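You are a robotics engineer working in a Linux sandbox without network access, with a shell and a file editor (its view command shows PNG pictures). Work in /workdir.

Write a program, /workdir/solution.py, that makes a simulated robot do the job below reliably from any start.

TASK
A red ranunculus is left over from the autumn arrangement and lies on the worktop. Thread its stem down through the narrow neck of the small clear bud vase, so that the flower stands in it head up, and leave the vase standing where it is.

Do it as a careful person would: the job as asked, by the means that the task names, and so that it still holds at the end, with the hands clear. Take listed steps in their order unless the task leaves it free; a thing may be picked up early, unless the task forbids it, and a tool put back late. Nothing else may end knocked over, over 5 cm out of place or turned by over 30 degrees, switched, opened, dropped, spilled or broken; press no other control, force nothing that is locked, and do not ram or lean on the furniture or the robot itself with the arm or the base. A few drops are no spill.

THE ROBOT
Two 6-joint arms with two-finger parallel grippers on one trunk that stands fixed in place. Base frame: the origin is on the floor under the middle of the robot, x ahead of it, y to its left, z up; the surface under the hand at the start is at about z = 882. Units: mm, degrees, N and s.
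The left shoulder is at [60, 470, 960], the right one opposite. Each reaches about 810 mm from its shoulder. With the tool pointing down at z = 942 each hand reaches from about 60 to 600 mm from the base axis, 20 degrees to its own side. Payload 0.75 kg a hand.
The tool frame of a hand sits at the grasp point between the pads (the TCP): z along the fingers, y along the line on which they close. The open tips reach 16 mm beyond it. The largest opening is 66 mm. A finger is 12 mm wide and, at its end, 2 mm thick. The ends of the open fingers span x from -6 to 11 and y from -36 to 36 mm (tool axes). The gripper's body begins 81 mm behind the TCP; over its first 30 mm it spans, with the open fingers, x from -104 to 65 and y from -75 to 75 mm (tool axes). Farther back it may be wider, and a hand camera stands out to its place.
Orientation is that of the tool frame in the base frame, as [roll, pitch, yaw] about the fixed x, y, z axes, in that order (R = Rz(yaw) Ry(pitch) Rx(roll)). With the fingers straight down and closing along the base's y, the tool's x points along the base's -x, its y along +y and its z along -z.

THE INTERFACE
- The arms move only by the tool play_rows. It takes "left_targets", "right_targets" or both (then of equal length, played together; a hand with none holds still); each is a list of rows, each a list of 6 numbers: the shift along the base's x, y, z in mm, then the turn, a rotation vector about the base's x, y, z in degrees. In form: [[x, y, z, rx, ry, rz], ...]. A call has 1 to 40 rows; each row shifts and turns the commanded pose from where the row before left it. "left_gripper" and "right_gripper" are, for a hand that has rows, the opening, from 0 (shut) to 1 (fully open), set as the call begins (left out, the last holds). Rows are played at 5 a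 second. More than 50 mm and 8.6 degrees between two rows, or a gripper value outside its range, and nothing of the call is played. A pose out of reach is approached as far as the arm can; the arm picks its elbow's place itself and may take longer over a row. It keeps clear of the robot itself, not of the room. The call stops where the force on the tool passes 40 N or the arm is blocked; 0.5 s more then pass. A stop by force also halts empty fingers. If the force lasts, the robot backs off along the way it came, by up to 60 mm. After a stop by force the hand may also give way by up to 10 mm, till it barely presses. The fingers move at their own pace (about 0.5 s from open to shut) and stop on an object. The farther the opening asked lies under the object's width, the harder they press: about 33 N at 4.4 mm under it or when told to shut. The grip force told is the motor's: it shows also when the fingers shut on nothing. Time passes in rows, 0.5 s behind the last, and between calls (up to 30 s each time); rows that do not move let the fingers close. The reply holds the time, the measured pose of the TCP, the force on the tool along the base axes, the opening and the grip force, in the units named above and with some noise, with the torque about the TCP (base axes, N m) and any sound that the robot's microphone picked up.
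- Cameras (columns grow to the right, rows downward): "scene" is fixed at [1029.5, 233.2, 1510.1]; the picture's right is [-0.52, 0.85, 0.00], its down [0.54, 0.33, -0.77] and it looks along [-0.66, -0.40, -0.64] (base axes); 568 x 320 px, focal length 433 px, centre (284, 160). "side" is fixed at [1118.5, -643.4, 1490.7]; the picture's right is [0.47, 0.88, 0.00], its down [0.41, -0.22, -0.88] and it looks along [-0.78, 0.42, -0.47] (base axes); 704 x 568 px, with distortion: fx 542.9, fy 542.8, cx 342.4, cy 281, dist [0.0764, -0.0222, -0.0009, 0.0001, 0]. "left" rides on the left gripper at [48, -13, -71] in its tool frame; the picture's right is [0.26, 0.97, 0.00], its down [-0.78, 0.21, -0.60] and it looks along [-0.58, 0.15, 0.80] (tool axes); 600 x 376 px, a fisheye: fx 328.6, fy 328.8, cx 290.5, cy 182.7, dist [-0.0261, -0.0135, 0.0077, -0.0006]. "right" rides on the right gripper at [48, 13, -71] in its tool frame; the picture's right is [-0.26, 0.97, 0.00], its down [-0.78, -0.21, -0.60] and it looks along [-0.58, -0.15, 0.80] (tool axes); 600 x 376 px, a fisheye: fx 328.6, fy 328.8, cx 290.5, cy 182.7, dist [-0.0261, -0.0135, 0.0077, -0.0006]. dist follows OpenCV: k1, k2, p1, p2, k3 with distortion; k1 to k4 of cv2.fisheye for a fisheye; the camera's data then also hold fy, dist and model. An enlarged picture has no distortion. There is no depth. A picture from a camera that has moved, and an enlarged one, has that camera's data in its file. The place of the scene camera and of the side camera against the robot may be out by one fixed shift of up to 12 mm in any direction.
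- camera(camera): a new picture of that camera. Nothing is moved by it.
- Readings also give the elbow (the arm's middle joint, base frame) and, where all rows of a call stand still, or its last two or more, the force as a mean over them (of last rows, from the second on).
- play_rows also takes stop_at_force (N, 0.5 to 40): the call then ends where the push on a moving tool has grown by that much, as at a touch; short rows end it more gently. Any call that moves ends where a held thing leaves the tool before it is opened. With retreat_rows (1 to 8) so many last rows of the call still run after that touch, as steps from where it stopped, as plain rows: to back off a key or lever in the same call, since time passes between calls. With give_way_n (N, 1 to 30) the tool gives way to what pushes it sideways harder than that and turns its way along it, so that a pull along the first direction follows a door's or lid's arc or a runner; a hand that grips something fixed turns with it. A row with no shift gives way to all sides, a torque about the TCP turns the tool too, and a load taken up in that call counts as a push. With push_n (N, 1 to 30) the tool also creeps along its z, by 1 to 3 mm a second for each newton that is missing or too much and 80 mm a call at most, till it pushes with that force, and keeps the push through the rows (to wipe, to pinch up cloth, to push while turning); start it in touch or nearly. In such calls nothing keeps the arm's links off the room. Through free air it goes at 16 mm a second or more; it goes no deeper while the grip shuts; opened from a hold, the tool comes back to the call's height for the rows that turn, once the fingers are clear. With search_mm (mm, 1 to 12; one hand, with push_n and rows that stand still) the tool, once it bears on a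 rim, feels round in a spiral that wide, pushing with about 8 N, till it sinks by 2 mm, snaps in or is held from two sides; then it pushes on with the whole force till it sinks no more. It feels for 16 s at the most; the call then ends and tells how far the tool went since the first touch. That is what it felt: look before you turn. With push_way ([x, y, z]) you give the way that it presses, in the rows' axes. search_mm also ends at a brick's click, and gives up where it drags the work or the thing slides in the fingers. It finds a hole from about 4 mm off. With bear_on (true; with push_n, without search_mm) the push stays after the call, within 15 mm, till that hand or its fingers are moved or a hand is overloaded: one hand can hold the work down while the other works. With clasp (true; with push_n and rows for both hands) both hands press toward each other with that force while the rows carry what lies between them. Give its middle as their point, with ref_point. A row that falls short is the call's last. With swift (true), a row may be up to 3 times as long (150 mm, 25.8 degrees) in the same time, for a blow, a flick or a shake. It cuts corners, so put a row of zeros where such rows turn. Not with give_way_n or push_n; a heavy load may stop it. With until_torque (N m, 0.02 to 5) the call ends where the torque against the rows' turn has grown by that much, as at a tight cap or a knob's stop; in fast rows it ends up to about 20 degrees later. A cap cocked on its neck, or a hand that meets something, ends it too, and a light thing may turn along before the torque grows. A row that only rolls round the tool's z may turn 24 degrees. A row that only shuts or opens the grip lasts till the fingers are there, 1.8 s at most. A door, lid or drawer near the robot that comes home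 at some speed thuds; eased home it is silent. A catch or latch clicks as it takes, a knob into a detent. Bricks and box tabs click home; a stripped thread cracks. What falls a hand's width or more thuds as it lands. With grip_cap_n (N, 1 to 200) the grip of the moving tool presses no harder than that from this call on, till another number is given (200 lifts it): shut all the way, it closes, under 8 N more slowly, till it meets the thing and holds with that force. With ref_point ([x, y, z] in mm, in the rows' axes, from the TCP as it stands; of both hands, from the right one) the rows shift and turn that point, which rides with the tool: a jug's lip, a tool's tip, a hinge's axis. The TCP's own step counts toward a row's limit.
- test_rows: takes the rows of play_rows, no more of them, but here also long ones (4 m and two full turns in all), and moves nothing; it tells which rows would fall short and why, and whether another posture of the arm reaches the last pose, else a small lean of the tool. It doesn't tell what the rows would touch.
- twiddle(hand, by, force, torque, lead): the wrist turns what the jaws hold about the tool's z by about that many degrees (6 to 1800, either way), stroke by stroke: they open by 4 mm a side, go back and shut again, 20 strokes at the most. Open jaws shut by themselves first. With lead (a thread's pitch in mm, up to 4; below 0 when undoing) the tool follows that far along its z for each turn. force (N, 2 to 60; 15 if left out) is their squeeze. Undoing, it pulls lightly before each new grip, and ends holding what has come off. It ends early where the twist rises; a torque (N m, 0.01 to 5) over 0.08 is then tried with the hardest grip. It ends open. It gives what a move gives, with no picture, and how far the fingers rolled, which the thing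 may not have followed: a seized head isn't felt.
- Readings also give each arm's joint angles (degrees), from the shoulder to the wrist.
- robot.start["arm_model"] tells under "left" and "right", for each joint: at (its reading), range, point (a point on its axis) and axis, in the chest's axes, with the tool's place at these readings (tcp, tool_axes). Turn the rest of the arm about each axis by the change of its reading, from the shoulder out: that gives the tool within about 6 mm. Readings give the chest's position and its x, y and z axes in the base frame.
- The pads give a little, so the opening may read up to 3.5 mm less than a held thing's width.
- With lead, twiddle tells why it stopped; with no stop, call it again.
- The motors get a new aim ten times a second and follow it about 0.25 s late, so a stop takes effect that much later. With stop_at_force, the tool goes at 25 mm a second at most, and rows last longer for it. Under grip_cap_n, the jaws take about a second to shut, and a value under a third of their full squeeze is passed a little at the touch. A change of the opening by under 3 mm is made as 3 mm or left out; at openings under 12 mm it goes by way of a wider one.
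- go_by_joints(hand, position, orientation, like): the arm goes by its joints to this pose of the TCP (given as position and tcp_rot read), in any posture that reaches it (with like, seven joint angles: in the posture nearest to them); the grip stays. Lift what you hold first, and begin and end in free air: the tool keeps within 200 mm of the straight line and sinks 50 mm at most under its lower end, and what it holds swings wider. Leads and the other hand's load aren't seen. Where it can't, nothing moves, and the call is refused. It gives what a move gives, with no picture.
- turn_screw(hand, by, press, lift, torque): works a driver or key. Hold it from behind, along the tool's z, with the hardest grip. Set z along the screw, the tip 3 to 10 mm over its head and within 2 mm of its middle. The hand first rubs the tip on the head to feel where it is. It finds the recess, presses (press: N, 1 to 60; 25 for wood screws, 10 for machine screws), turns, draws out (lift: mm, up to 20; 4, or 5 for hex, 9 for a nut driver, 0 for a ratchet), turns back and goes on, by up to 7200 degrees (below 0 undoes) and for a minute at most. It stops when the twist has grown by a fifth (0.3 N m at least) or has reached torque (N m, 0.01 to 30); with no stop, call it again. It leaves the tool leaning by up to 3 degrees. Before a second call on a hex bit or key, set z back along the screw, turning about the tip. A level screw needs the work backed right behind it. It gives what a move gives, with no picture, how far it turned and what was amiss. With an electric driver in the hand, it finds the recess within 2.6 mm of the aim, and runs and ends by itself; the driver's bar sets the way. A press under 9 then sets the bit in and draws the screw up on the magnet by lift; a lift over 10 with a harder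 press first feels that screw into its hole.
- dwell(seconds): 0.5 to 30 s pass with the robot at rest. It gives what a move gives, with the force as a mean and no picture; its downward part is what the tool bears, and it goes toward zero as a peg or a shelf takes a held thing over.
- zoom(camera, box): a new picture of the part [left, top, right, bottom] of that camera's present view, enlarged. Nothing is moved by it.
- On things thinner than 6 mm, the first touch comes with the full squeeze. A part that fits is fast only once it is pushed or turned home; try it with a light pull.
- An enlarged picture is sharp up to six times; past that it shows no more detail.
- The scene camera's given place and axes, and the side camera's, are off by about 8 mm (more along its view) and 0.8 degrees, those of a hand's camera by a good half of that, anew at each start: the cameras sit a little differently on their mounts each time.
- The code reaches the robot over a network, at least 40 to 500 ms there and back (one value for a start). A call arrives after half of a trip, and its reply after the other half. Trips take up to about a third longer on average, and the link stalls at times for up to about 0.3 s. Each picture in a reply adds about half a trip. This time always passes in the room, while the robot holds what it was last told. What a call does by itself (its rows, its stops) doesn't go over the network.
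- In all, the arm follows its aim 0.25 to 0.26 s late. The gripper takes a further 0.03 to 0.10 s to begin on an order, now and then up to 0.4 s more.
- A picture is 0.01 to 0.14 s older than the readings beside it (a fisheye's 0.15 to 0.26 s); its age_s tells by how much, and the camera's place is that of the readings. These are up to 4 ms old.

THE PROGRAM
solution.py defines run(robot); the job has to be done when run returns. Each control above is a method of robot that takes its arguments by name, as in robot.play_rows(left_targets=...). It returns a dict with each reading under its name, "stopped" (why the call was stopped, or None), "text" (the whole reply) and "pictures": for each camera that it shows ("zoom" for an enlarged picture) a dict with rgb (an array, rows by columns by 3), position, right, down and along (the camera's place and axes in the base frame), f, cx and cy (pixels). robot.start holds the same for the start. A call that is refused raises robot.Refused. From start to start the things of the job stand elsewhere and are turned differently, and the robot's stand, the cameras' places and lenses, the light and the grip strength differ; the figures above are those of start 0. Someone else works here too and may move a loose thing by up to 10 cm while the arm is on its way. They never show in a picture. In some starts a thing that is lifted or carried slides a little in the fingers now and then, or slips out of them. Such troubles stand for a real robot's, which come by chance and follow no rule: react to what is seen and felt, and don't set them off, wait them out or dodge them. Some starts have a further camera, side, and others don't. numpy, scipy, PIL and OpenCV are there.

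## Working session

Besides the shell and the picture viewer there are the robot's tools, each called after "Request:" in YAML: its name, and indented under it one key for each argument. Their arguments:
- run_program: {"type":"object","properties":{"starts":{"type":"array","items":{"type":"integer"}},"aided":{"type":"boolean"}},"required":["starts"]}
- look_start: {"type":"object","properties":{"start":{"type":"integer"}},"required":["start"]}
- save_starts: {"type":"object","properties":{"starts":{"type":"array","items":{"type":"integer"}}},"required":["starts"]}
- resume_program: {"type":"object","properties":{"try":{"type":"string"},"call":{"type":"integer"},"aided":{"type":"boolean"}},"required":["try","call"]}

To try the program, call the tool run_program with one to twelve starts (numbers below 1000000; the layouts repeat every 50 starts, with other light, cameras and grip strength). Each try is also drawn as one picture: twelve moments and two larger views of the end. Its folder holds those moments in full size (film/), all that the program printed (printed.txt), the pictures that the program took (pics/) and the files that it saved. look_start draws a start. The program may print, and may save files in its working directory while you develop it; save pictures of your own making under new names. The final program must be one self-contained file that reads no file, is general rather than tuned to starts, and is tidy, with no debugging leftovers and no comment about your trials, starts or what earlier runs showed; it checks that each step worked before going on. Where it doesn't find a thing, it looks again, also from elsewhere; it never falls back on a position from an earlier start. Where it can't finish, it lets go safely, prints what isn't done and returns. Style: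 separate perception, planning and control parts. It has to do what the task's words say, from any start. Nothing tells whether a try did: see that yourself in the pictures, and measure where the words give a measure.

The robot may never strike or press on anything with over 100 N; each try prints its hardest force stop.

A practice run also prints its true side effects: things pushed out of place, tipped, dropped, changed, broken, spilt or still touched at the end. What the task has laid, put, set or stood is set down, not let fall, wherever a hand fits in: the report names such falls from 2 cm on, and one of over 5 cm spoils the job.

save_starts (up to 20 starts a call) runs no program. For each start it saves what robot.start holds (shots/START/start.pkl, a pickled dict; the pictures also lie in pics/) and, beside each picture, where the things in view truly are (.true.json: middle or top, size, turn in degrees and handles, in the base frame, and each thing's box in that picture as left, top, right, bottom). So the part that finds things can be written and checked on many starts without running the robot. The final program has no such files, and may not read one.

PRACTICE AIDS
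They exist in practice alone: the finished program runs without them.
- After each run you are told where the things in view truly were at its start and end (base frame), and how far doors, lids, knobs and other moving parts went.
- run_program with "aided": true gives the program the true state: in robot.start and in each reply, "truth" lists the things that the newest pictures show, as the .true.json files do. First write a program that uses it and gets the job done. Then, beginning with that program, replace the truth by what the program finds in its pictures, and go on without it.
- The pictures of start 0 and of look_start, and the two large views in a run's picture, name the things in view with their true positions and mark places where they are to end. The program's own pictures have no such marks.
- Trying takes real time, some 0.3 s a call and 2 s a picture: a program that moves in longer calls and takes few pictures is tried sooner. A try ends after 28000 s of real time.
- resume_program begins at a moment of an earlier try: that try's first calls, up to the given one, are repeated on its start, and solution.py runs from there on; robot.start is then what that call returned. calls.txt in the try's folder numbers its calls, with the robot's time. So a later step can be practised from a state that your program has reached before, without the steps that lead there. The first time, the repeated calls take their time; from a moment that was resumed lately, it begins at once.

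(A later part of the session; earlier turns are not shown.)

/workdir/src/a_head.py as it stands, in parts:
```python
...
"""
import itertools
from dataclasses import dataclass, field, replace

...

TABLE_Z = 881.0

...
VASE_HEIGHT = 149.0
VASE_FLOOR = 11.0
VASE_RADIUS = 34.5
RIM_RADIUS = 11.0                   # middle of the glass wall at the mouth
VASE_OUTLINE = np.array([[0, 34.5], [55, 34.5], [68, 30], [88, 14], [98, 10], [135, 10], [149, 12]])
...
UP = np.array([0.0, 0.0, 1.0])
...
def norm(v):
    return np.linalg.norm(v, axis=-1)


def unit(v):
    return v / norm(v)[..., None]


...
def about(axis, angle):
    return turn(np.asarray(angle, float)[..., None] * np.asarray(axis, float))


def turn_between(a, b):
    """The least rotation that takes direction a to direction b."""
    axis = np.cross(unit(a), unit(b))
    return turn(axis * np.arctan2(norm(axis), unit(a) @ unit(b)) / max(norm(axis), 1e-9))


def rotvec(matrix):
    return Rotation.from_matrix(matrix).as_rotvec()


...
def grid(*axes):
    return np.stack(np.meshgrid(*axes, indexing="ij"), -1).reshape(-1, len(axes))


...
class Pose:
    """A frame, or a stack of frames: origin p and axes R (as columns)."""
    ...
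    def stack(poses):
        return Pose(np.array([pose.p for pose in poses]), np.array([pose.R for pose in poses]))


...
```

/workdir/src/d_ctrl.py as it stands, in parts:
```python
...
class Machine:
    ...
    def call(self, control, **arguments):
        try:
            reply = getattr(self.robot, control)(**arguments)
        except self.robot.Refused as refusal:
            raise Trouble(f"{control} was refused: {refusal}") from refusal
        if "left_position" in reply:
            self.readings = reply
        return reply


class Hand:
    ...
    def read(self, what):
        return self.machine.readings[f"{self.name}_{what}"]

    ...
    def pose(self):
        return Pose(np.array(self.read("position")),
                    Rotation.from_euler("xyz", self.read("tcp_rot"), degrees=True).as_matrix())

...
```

View /workdir/view/b.png

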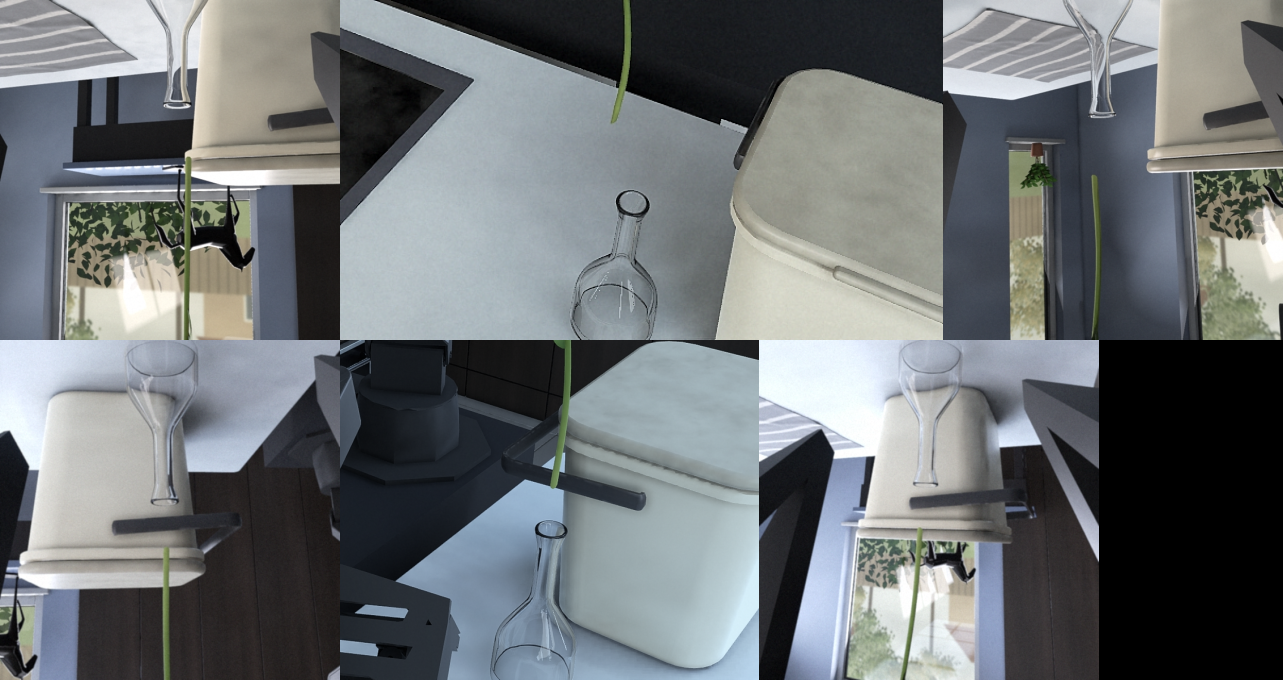

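```bash
cd /workdir; cat > src/b_see.py <<'E'


# ======================================================================================
# Perception
# ======================================================================================

class View:
    """A picture with its camera."""

    def __init__(self, picture, on_hand=False):
        self.rgb = np.asarray(picture["rgb"], np.float32)
        self.on_hand = on_hand
        axes = np.stack([picture["right"], picture["down"], picture["along"]], 1)
        self.pose = Pose(np.array(picture["position"], float), Rotation.from_matrix(axes).as_matrix())
        self.f = np.array([picture["f"], picture.get("fy", picture["f"])], float)
        self.centre = np.array([picture["cx"], picture["cy"]], float)
        self.size = np.array(self.rgb.shape[1::-1])
        self.fisheye = picture.get("model") == "fisheye"
        dist = np.array(picture.get("dist", np.zeros(5)), float)
        self.radial = np.r_[dist[3::-1] if self.fisheye else dist[[4, 1, 0]], 1.0]

    def with_pose(self, pose):
        other = copy.copy(self)
        other.pose = pose
        return other

    def project(self, points):
        local = (points - self.pose.p) @ self.pose.R
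        off_axis = np.maximum(norm(local[..., :2]), 1e-9)
        angle = np.minimum(np.arctan2(off_axis, local[..., 2]), 1.4 if self.fisheye else 1.0)
        r = angle if self.fisheye else np.tan(angle)
        return self.centre + self.f * local[..., :2] * (r * np.polyval(self.radial, r * r) / off_axis)[..., None]

    def rays(self, pixels):
        flat = (pixels - self.centre) / self.f
        r = seen = np.maximum(norm(flat), 1e-9)
        for _ in range(5):
            r = seen / np.polyval(self.radial, r * r)
        angle = r if self.fisheye else np.arctan(r)
        local = np.concatenate([flat * (np.sin(angle) / seen)[..., None], np.cos(angle)[..., None]], -1)
        return local @ self.pose.R.T

    def on_level(self, pixels, z):
        rays = self.rays(pixels)
        return self.pose.p + rays * ((z - self.pose.p[2]) / np.minimum(rays[..., 2], -1e-3))[..., None]

    def shows(self, points, border=0.0):
        pixels = self.project(points)
        return ((pixels >= border) & (pixels <= self.size - 1 - border)).all(-1)

    def scale(self, point):
        """Pixels to a millimetre at a point."""
        return self.f[0] / norm(point - self.pose.p)

    def sample(self, image, points):
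        return sample(image, self.project(points))

    @cached_property
    def balanced(self):
        """The colours with the cast of the bright, unclipped surfaces taken out."""
        pixels = self.rgb[::4, ::4].reshape(-1, 3)
        pixels = pixels[(pixels.max(1) < 250) & (pixels.min(1) > 0.6 * pixels.max(1))]
        if len(pixels) < 100:
            return self.rgb
        white = np.median(pixels[pixels.sum(1) >= np.median(pixels.sum(1))], axis=0)
        return self.rgb * np.clip(white.mean() / np.maximum(white, 1), 0.8, 1.25).astype(np.float32)

    @cached_property
    def green(self):
        r, g, b = np.moveaxis(cv2.GaussianBlur(self.balanced, (0, 0), 0.7), -1, 0)
        return np.clip(np.minimum(g - b, 2.5 * (g - r) + 0.08 * g) / (g + 20) / 0.25, 0, 1)

    @cached_property
    def red(self):
        r, g, b = np.moveaxis(cv2.GaussianBlur(self.balanced, (0, 0), 0.7), -1, 0)
        return np.clip(((r - 1.3 * np.maximum(g, b) - 2 * np.maximum(g - b, 0)) / (r + 15) - 0.1) / 0.2, 0, 1)

    def edges(self, blur):
        """Edges and thin lines of either contrast, as their doubled angle weighted by clearness."""
        grey = np.log(cv2.GaussianBlur(self.rgb.mean(-1), (0, 0), max(0.6, 0.4 * blur)) + 25)
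        dx, dy = (cv2.Scharr(grey, cv2.CV_32F, *order) / 32 for order in ((1, 0), (0, 1)))
        xx, yy, xy = (cv2.GaussianBlur(a, (0, 0), blur) for a in (dx * dx, dy * dy, dx * dy))
        floor = 5 * np.median(xx + yy) + 2e-5
        return np.dstack([xx - yy, 2 * xy]) / (xx + yy + floor)[..., None]

    def outline(self, points, tangents):
        """Pixels of model edge points, and the doubled angles that edges() has along such edges."""
        pixels = self.project(points)
        x, y = np.moveaxis(unit(self.project(points + 0.2 * tangents) - pixels + 1e-9), -1, 0)
        return pixels, np.stack([y * y - x * x, -2 * x * y], -1)


def sample(image, pixels):
    """Bilinear values of an image, zero outside of it."""
    flat = np.asarray(pixels, np.float32).reshape(-1, 2)
    padded = np.pad(flat, ((0, -len(flat) % 1000), (0, 0))).reshape(-1, 1000, 2)
    values = cv2.remap(image, padded, None, cv2.INTER_LINEAR, borderMode=cv2.BORDER_CONSTANT)
    return values.reshape((-1,) + image.shape[2:])[:len(flat)].reshape(pixels.shape[:-1] + image.shape[2:])


def edge_match(edges, pixels, angles, weights):
    return ((sample(edges, pixels) * angles).sum(-1) * weights).sum(-1)


def climb(score, start, steps, rounds=4):
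    """Maximise a score over a stack of parameter rows, on grids that shrink round the best."""
    best, steps = np.array(start, float), np.array(steps, float)
    for _ in range(rounds):
        trials = best + grid(*[step * np.arange(-2, 3) if step else [0.0] for step in steps])
        values = score(trials)
        best, steps = trials[values.argmax()], steps / 2
    return best, values.max()


# ----- the vase -----

RIM_POINTS = 28


def vase_edges(feet, eye):
    """Edge points of vases standing at the feet as seen from the eye: points, tangents, weights."""
    feet = np.asarray(feet, float)[..., None, :]
    to_eye = eye - feet
    facing = np.arctan2(to_eye[..., 1], to_eye[..., 0])

    def ring(angles, radius, height):
        outward = np.stack([np.cos(facing + angles), np.sin(facing + angles), 0 * (facing + angles)], -1)
        return feet + np.asarray(radius)[..., None] * outward + np.asarray(height)[..., None] * UP, outward

    parts = []
    for angles, radius, height, weight in ((np.arange(RIM_POINTS) * 2 * np.pi / RIM_POINTS, RIM_RADIUS, VASE_HEIGHT - 1, 1.0),
                                           (np.arange(28) * np.pi / 14, VASE_RADIUS - 2, VASE_FLOOR, 0.7),
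                                           (np.linspace(-1.2, 1.2, 10), VASE_RADIUS - 1.5, 1.0, 0.7)):
        points, outward = ring(angles, radius, height)
        parts.append((points, np.cross(UP, outward), np.full(points.shape[:-1], weight)))
    heights = np.arange(14.0, 143, 5)
    radius = np.interp(heights, *VASE_OUTLINE.T) - 1
    slope = (np.interp(heights + 3, *VASE_OUTLINE.T) - np.interp(heights - 3, *VASE_OUTLINE.T)) / 6
    cosine = (radius + slope * (to_eye[..., 2] - heights)) / norm(to_eye[..., :2])
    for side in (1, -1):
        points, outward = ring(side * np.arccos(np.clip(cosine, -1, 1)), radius, heights)
        parts.append((points, unit(np.cross(outward - slope[:, None] * UP, eye - points)), 1.0 * (np.abs(cosine) < 0.9)))
    points, tangents, weights = zip(*parts)
    weights = np.concatenate(weights, -1)
    return np.concatenate(points, -2), np.concatenate(tangents, -2), weights / weights.sum(-1, keepdims=True)


def vase_scores(view, edges, feet):
    points, tangents, weights = vase_edges(feet, view.pose.p)
    return edge_match(edges, *view.outline(points, tangents), weights)


def align_on_vase(view, foot, within):
    """Find the vase so many mm about its expected place in an enlarged view.

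    Returns the view with its camera moved such that the vase at the foot lies where the picture
    shows it, and how well the whole vase and its rim alone match there.
    """
    mouth = foot + (VASE_HEIGHT - 1) * UP
    scale, pivot = view.scale(mouth), view.project(mouth)
    points, tangents, weights = vase_edges(foot, view.pose.p)
    pixels, angles = view.outline(points, tangents)

    def match(edges, trials, part=slice(None)):
        roll = np.exp(1j * trials[:, 2:3])
        placed = ((pixels[part] - pivot) @ [1, 1j]) * roll * trials[:, 3:] + ((pivot + trials[:, :2]) @ [1, 1j])[:, None]
        turned = (angles[part] @ [1, 1j]) * roll ** 2
        return edge_match(edges, np.dstack([placed.real, placed.imag]), np.dstack([turned.real, turned.imag]), weights[part])

    coarse, fine = view.edges(1.5 * scale), view.edges(max(0.7 * scale, 0.8))
    shifts = np.arange(-within, within + 1, 2.0) * scale
    rolls = np.radians([-5, -2.5, 0, 2.5, 5]) if view.on_hand else [0.0]
    trials = grid(shifts, shifts, rolls, [1.0])
    best = trials[match(coarse, trials).argmax()]
    best, whole = climb(lambda t: match(fine, t), best, [scale, scale, 0.015 if view.on_hand else 0.005, 0.012])
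    rim = slice(RIM_POINTS)
    best, at_rim = climb(lambda t: match(fine, t, rim), best, [0.5 * scale, 0.5 * scale, 0, 0], 3)
    seen = view.rays(pivot + best[:2])
    wanted = unit(mouth - view.pose.p)
    R = about(wanted, -best[2]) @ turn_between(seen, wanted) @ view.pose.R
    return view.with_pose(Pose(mouth + (view.pose.p - mouth) / best[3], R)), whole, at_rim / weights[rim].sum()
E
sed -i 's/^import itertools/import copy\nimport itertools/; s/^from dataclasses import dataclass, field, replace/from dataclasses import dataclass, field, replace\nfrom functools import cached_property/; s/^TABLE_Z = 881.0/TABLE_Z = 880.0/' src/a_head.py
cat > tools/common.py <<'E'
import sys,json,glob,pickle,cv2,os,numpy as np
sys.path.insert(0,'/workdir')
src=''.join(open(f'/workdir/src/{n}.py').read() for n in ('a_head','b_see','c_plan','d_ctrl'))
open('/workdir/tools/lib.py','w').write(src)
from lib import *
np.set_printoptions(linewidth=200,suppress=True,precision=2)
def load(png):
    p=json.load(open(png[:-4]+'.json')); p['rgb']=cv2.imread(png)[...,::-1]
    return View(p,on_hand=p['position'][2]<1390)
def layout(i):
    th={}
    for f in glob.glob(f'/workdir/shots/{i%50}/pics/*.true.json'):
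        for t in json.load(open(f))['things']:
            if 'centre' in t and not(t['name']=='ranunculus' and t['centre'][0]>800): th[t['name']]=np.array(t['centre'])
    v,c=th['bud vase'],th['food waste caddy']; v[2]=c[2]=TABLE_Z
    return th['ranunculus'],v,c
def bgr(v): return np.ascontiguousarray(v.rgb[...,::-1]).astype(np.uint8)
def dots(im,px,col=(0,0,255),r=1):
    for u in px.reshape(-1,2): cv2.circle(im,tuple(np.round(u*8).astype(int)),r*8,col,-1,cv2.LINE_AA,3)
def sheet(path,ims,n,H):
    ims=[cv2.resize(i,(int(i.shape[1]*H/i.shape[0]),H),interpolation=cv2.INTER_AREA) for i in ims]
    rows=[np.hstack(ims[i:i+n]) for i in range(0,len(ims),n)]
    W=max(r.shape[1] for r in rows)
    cv2.imwrite(path,np.vstack([np.pad(r,((0,0),(0,W-r.shape[1]),(0,0))) for r in rows]))
E
cat > tools/t1.py <<'E'
from common import *
import time
ims=[]
for f,i in [('003_start5/pics/004',5),('003_start5/pics/002',5)]+[(f'005_start0/pics/0{k}',0) for k in(38,39,40,44)]+[(f'005_start5/pics/0{k}',5) for k in(37,38,39,43)]:
    v=load(f'runs/{f}_zoom.png'); foot=layout(i)[1]; t=time.time()
    a,w,r=align_on_vase(v,foot,40)
    print(f,v.size,round(w,2),round(r,2),'rot',np.degrees(rotvec(a.pose.R@v.pose.R.T)),'pos',a.pose.p-v.pose.p,round(time.time()-t,2))
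    if len(ims)<2:
        im=bgr(v); px=a.project(vase_edges(foot,a.pose.p)[0]); lo=(px.min(0)-15).astype(int).clip(0);hi=(px.max(0)+15).astype(int)
        k=700/(hi[1]-lo[1]); im=cv2.resize(im[lo[1]:hi[1],lo[0]:hi[0]],None,fx=k,fy=k,interpolation=cv2.INTER_CUBIC); dots(im,(px-lo+.5)*k-.5); ims.append(im)
sheet('view/a.png',ims,2,700)
E
python3 tools/t1.py
```

```text
003_start5/pics/004 [704 570] 0.7 0.9 rot [-0.07 -0.76  0.63] pos [-4.68 10.22 -7.08] 0.07
003_start5/pics/002 [568 320] 0.67 0.91 rot [-0.72 -1.07 -0.26] pos [-2.91 -0.23 -2.39] 0.04
005_start0/pics/038 [600 600] 0.31 0.69 rot [ 2.04 -7.22  0.77] pos [-2.04 -6.52  1.65] 0.13
005_start0/pics/039 [568 320] 0.6 0.93 rot [-0.71  0.62 -0.96] pos [-18.45  -4.49 -20.76] 0.03
005_start0/pics/040 [704 570] 0.51 0.88 rot [-1.02 -0.86  0.03] pos [-6.89 10.29 -6.16] 0.04
005_start0/pics/044 [600 600] 0.3 0.56 rot [-1.87 -5.41  2.79] pos [-3.24 -3.37  0.66] 0.07
005_start5/pics/037 [600 600] 0.37 0.51 rot [-2.42 -1.63  1.35] pos [0. 0. 0.] 0.08
005_start5/pics/038 [568 320] 0.6 0.92 rot [-0.73 -1.09 -0.31] pos [-4.36 -0.35 -3.58] 0.03
005_start5/pics/039 [704 570] 0.58 0.89 rot [-0.07 -0.78  0.67] pos [-2.36  5.16 -3.57] 0.04
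005_start5/pics/043 [600 600] 0.28 0.37 rot [-2.58 -1.15  1.57] pos [-1.13 -2.85  0.59] 0.11
```

View /workdir/view/a.png

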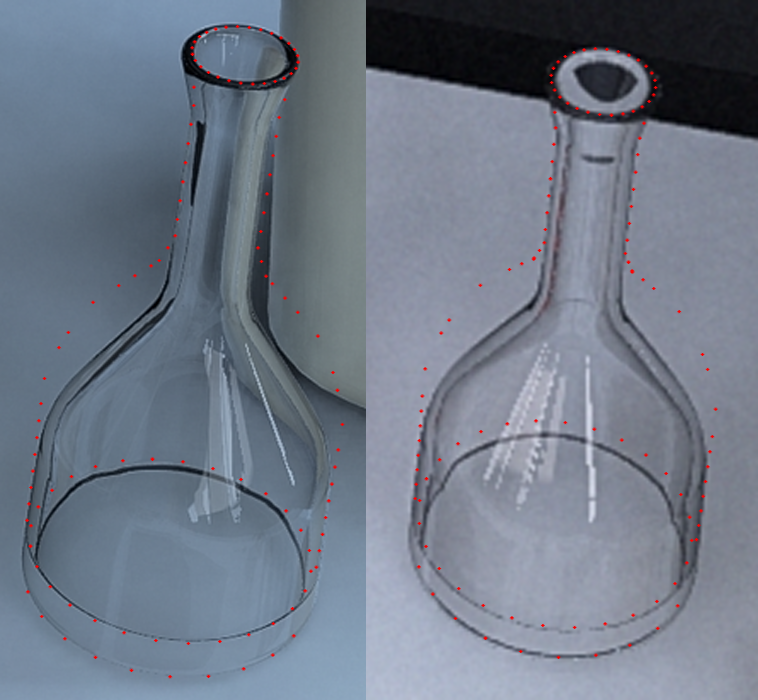

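```bash
cd /workdir; ls -la . src tools runs; cat src/a_head.py
```

```text
.:
total 64
drwxr-xr-x  9 agent agent  4096 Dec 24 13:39 .
drwxr-xr-x 22 root  root   4096 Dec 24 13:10 ..
drwxr-xr-x  2 agent agent  4096 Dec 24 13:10 pics
drwxr-xr-x 12 agent agent  4096 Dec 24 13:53 runs
drwxr-xr-x 42 agent agent  4096 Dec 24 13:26 shots
-rw-r--r--  1 agent agent 27560 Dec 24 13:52 solution.py
drwxr-xr-x  2 agent agent  4096 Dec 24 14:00 src
drwxr-xr-x  3 agent agent  4096 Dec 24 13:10 start0
drwxr-xr-x  2 agent agent  4096 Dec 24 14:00 tools
drwxr-xr-x  2 agent agent  4096 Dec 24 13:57 view

runs:
total 48
drwxr-xr-x 12 agent agent 4096 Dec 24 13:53 .
drwxr-xr-x  9 agent agent 4096 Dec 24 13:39 ..
drwxr-xr-x  4 agent agent 4096 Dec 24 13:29 003_start5
drwxr-xr-x  4 agent agent 4096 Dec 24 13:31 004_start0
drwxr-xr-x  4 agent agent 4096 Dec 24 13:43 005_start0
drwxr-xr-x  4 agent agent 4096 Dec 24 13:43 005_start5
drwxr-xr-x  4 agent agent 4096 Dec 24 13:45 006_start5
drwxr-xr-x  4 agent agent 4096 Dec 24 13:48 007_start5
drwxr-xr-x  4 agent agent 4096 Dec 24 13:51 008_start0
drwxr-xr-x  4 agent agent 4096 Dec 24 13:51 008_start14
drwxr-xr-x  4 agent agent 4096 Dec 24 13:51 008_start16
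drwxr-xr-x  4 agent agent 4096 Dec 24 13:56 009_start29

src:
total 64
drwxr-xr-x 2 agent agent  4096 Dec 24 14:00 .
drwxr-xr-x 9 agent agent  4096 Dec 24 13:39 ..
-rw-r--r-- 1 agent agent  4750 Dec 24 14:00 a_head.py
-rw-r--r-- 1 agent agent  8922 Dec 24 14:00 b_see.py
-rw-r--r-- 1 agent agent 14009 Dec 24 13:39 c_plan.py
-rw-r--r-- 1 agent agent  6686 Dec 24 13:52 d_ctrl.py
-rw-r--r-- 1 agent agent   872 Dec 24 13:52 x_body.py
-rw-r--r-- 1 agent agent  3611 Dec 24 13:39 x_collect.py
-rw-r--r-- 1 agent agent  1293 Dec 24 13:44 x_pre.py

tools:
total 84
drwxr-xr-x 2 agent agent  4096 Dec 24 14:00 .
drwxr-xr-x 9 agent agent  4096 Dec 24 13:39 ..
-rw-r--r-- 1 agent agent   395 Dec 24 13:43 cat.py
-rw-r--r-- 1 agent agent  1319 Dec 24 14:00 common.py
-rw-r--r-- 1 agent agent  4767 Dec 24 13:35 feas.py
-rw-r--r-- 1 agent agent   929 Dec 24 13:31 hand.py
-rw-r--r-- 1 agent agent 34367 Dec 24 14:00 lib.py
-rw-r--r-- 1 agent agent   628 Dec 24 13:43 log.py
-rw-r--r-- 1 agent agent   410 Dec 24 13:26 mont.py
-rw-r--r-- 1 agent agent   927 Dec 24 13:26 summ.py
-rw-r--r-- 1 agent agent   786 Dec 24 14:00 t1.py
-rw-r--r-- 1 agent agent  1065 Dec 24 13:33 tri.py
"""Thread a ranunculus that lies on the worktop into a bud vase.

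One hand takes the stem just under the head and stands it upright over the vase. The other
hand's camera and the fixed cameras measure the stem against the vase's mouth, so that the
errors of arms and cameras cancel, and the stem is fed down the neck along its own curve.

Parts: geometry, perception, planning, control, and the job that ties them together.
Lengths are in mm, in the base frame unless a name says otherwise.
"""
import copy
import itertools
from dataclasses import dataclass, field, replace
from functools import cached_property

import cv2
import numpy as np
from scipy import ndimage
from scipy.optimize import least_squares
from scipy.spatial.transform import Rotation

TABLE_Z = 880.0

STEM_LENGTH = 167.0                 # from the cut end to the sepals
STEM_RADIUS = 2.3
HEAD_RADIUS = 24.0
HEAD_MIDDLE = 13.0                  # beyond the sepals
SEPAL_HEIGHT = 20.5                 # over the worktop, where the flower lies on its petals

VASE_HEIGHT = 149.0
VASE_FLOOR = 11.0
VASE_RADIUS = 34.5
RIM_RADIUS = 11.0                   # middle of the glass wall at the mouth
VASE_OUTLINE = np.array([[0, 34.5], [55, 34.5], [68, 30], [88, 14], [98, 10], [135, 10], [149, 12]])

CADDY_HALF = np.array([97.0, 109.0])
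CADDY_HEIGHT = 200.0

UP = np.array([0.0, 0.0, 1.0])


# ======================================================================================
# Geometry
# ======================================================================================

def norm(v):
    return np.linalg.norm(v, axis=-1)


def unit(v):
    return v / norm(v)[..., None]


def turn(vector):
    """Rotation matrices for rotation vectors in radians, of any leading shape."""
    vector = np.asarray(vector, float)
    return Rotation.from_rotvec(vector.reshape(-1, 3)).as_matrix().reshape(vector.shape + (3,))


def about(axis, angle):
    return turn(np.asarray(angle, float)[..., None] * np.asarray(axis, float))


def turn_between(a, b):
    """The least rotation that takes direction a to direction b."""
    axis = np.cross(unit(a), unit(b))
    return turn(axis * np.arctan2(norm(axis), unit(a) @ unit(b)) / max(norm(axis), 1e-9))


def rotvec(matrix):
    return Rotation.from_matrix(matrix).as_rotvec()


def box_distance(points, low, high):
    outside = np.maximum(low - points, points - high)
    return norm(np.maximum(outside, 0)) + np.minimum(outside.max(-1), 0)


def grid(*axes):
    return np.stack(np.meshgrid(*axes, indexing="ij"), -1).reshape(-1, len(axes))


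@dataclass
class Pose:
    """A frame, or a stack of frames: origin p and axes R (as columns)."""
    p: np.ndarray
    R: np.ndarray

    def __getitem__(self, index):
        return Pose(self.p[index], self.R[index])

    def to_world(self, points):
        return points @ np.swapaxes(self.R, -1, -2) + (self.p[..., None, :] if np.ndim(points) > 1 else self.p)

    def to_local(self, points):
        return (points - (self.p[..., None, :] if np.ndim(points) > 1 else self.p)) @ self.R

    def shifted(self, by):
        return Pose(self.p + by, self.R)

    @staticmethod
    def stack(poses):
        return Pose(np.array([pose.p for pose in poses]), np.array([pose.R for pose in poses]))


@dataclass
class Stem:
    """The flower as a parabola through the cut end, the middle of the stem and the sepals."""
    nodes: np.ndarray

    def at(self, s):
        """Points at the distances s from the cut end."""
        t = np.asarray(s, float)[..., None] / STEM_LENGTH
        end, middle, sepals = self.nodes
        return end * (1 - t) * (1 - 2 * t) + middle * 4 * t * (1 - t) + sepals * t * (2 * t - 1)

    def tangent(self, s):
        return unit(self.at(s + 1.0) - self.at(s - 1.0))

    @property
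    def head(self):
        return self.nodes[2] + HEAD_MIDDLE * self.tangent(STEM_LENGTH)

    def balls(self):
        centres = np.vstack([self.at(np.linspace(0, STEM_LENGTH - 15, 9)), self.head])
        return centres, np.r_[np.full(9, 4.0), HEAD_RADIUS]

    def seen_from(self, pose):
        return Stem(pose.to_local(self.nodes))

    def carried_by(self, pose):
        return Stem(pose.to_world(self.nodes))


def lying_nodes(x, y, heading, bow):
    """Stem nodes of flowers that rest on their petals and their cut end, the sepals over x, y."""
    x, y, heading, bow = np.broadcast_arrays(x, y, heading, bow)
    zero = np.zeros(x.shape)
    ahead = np.stack([np.cos(heading), np.sin(heading), zero], -1)
    sepals = np.stack([x, y, zero + TABLE_Z + SEPAL_HEIGHT], -1)
    end = sepals - ahead * (STEM_LENGTH - 2.5) - UP * (SEPAL_HEIGHT - STEM_RADIUS)
    middle = (end + sepals) / 2 + np.cross(UP, ahead) * bow[..., None]
    return np.stack([end, middle, sepals], -2)
```

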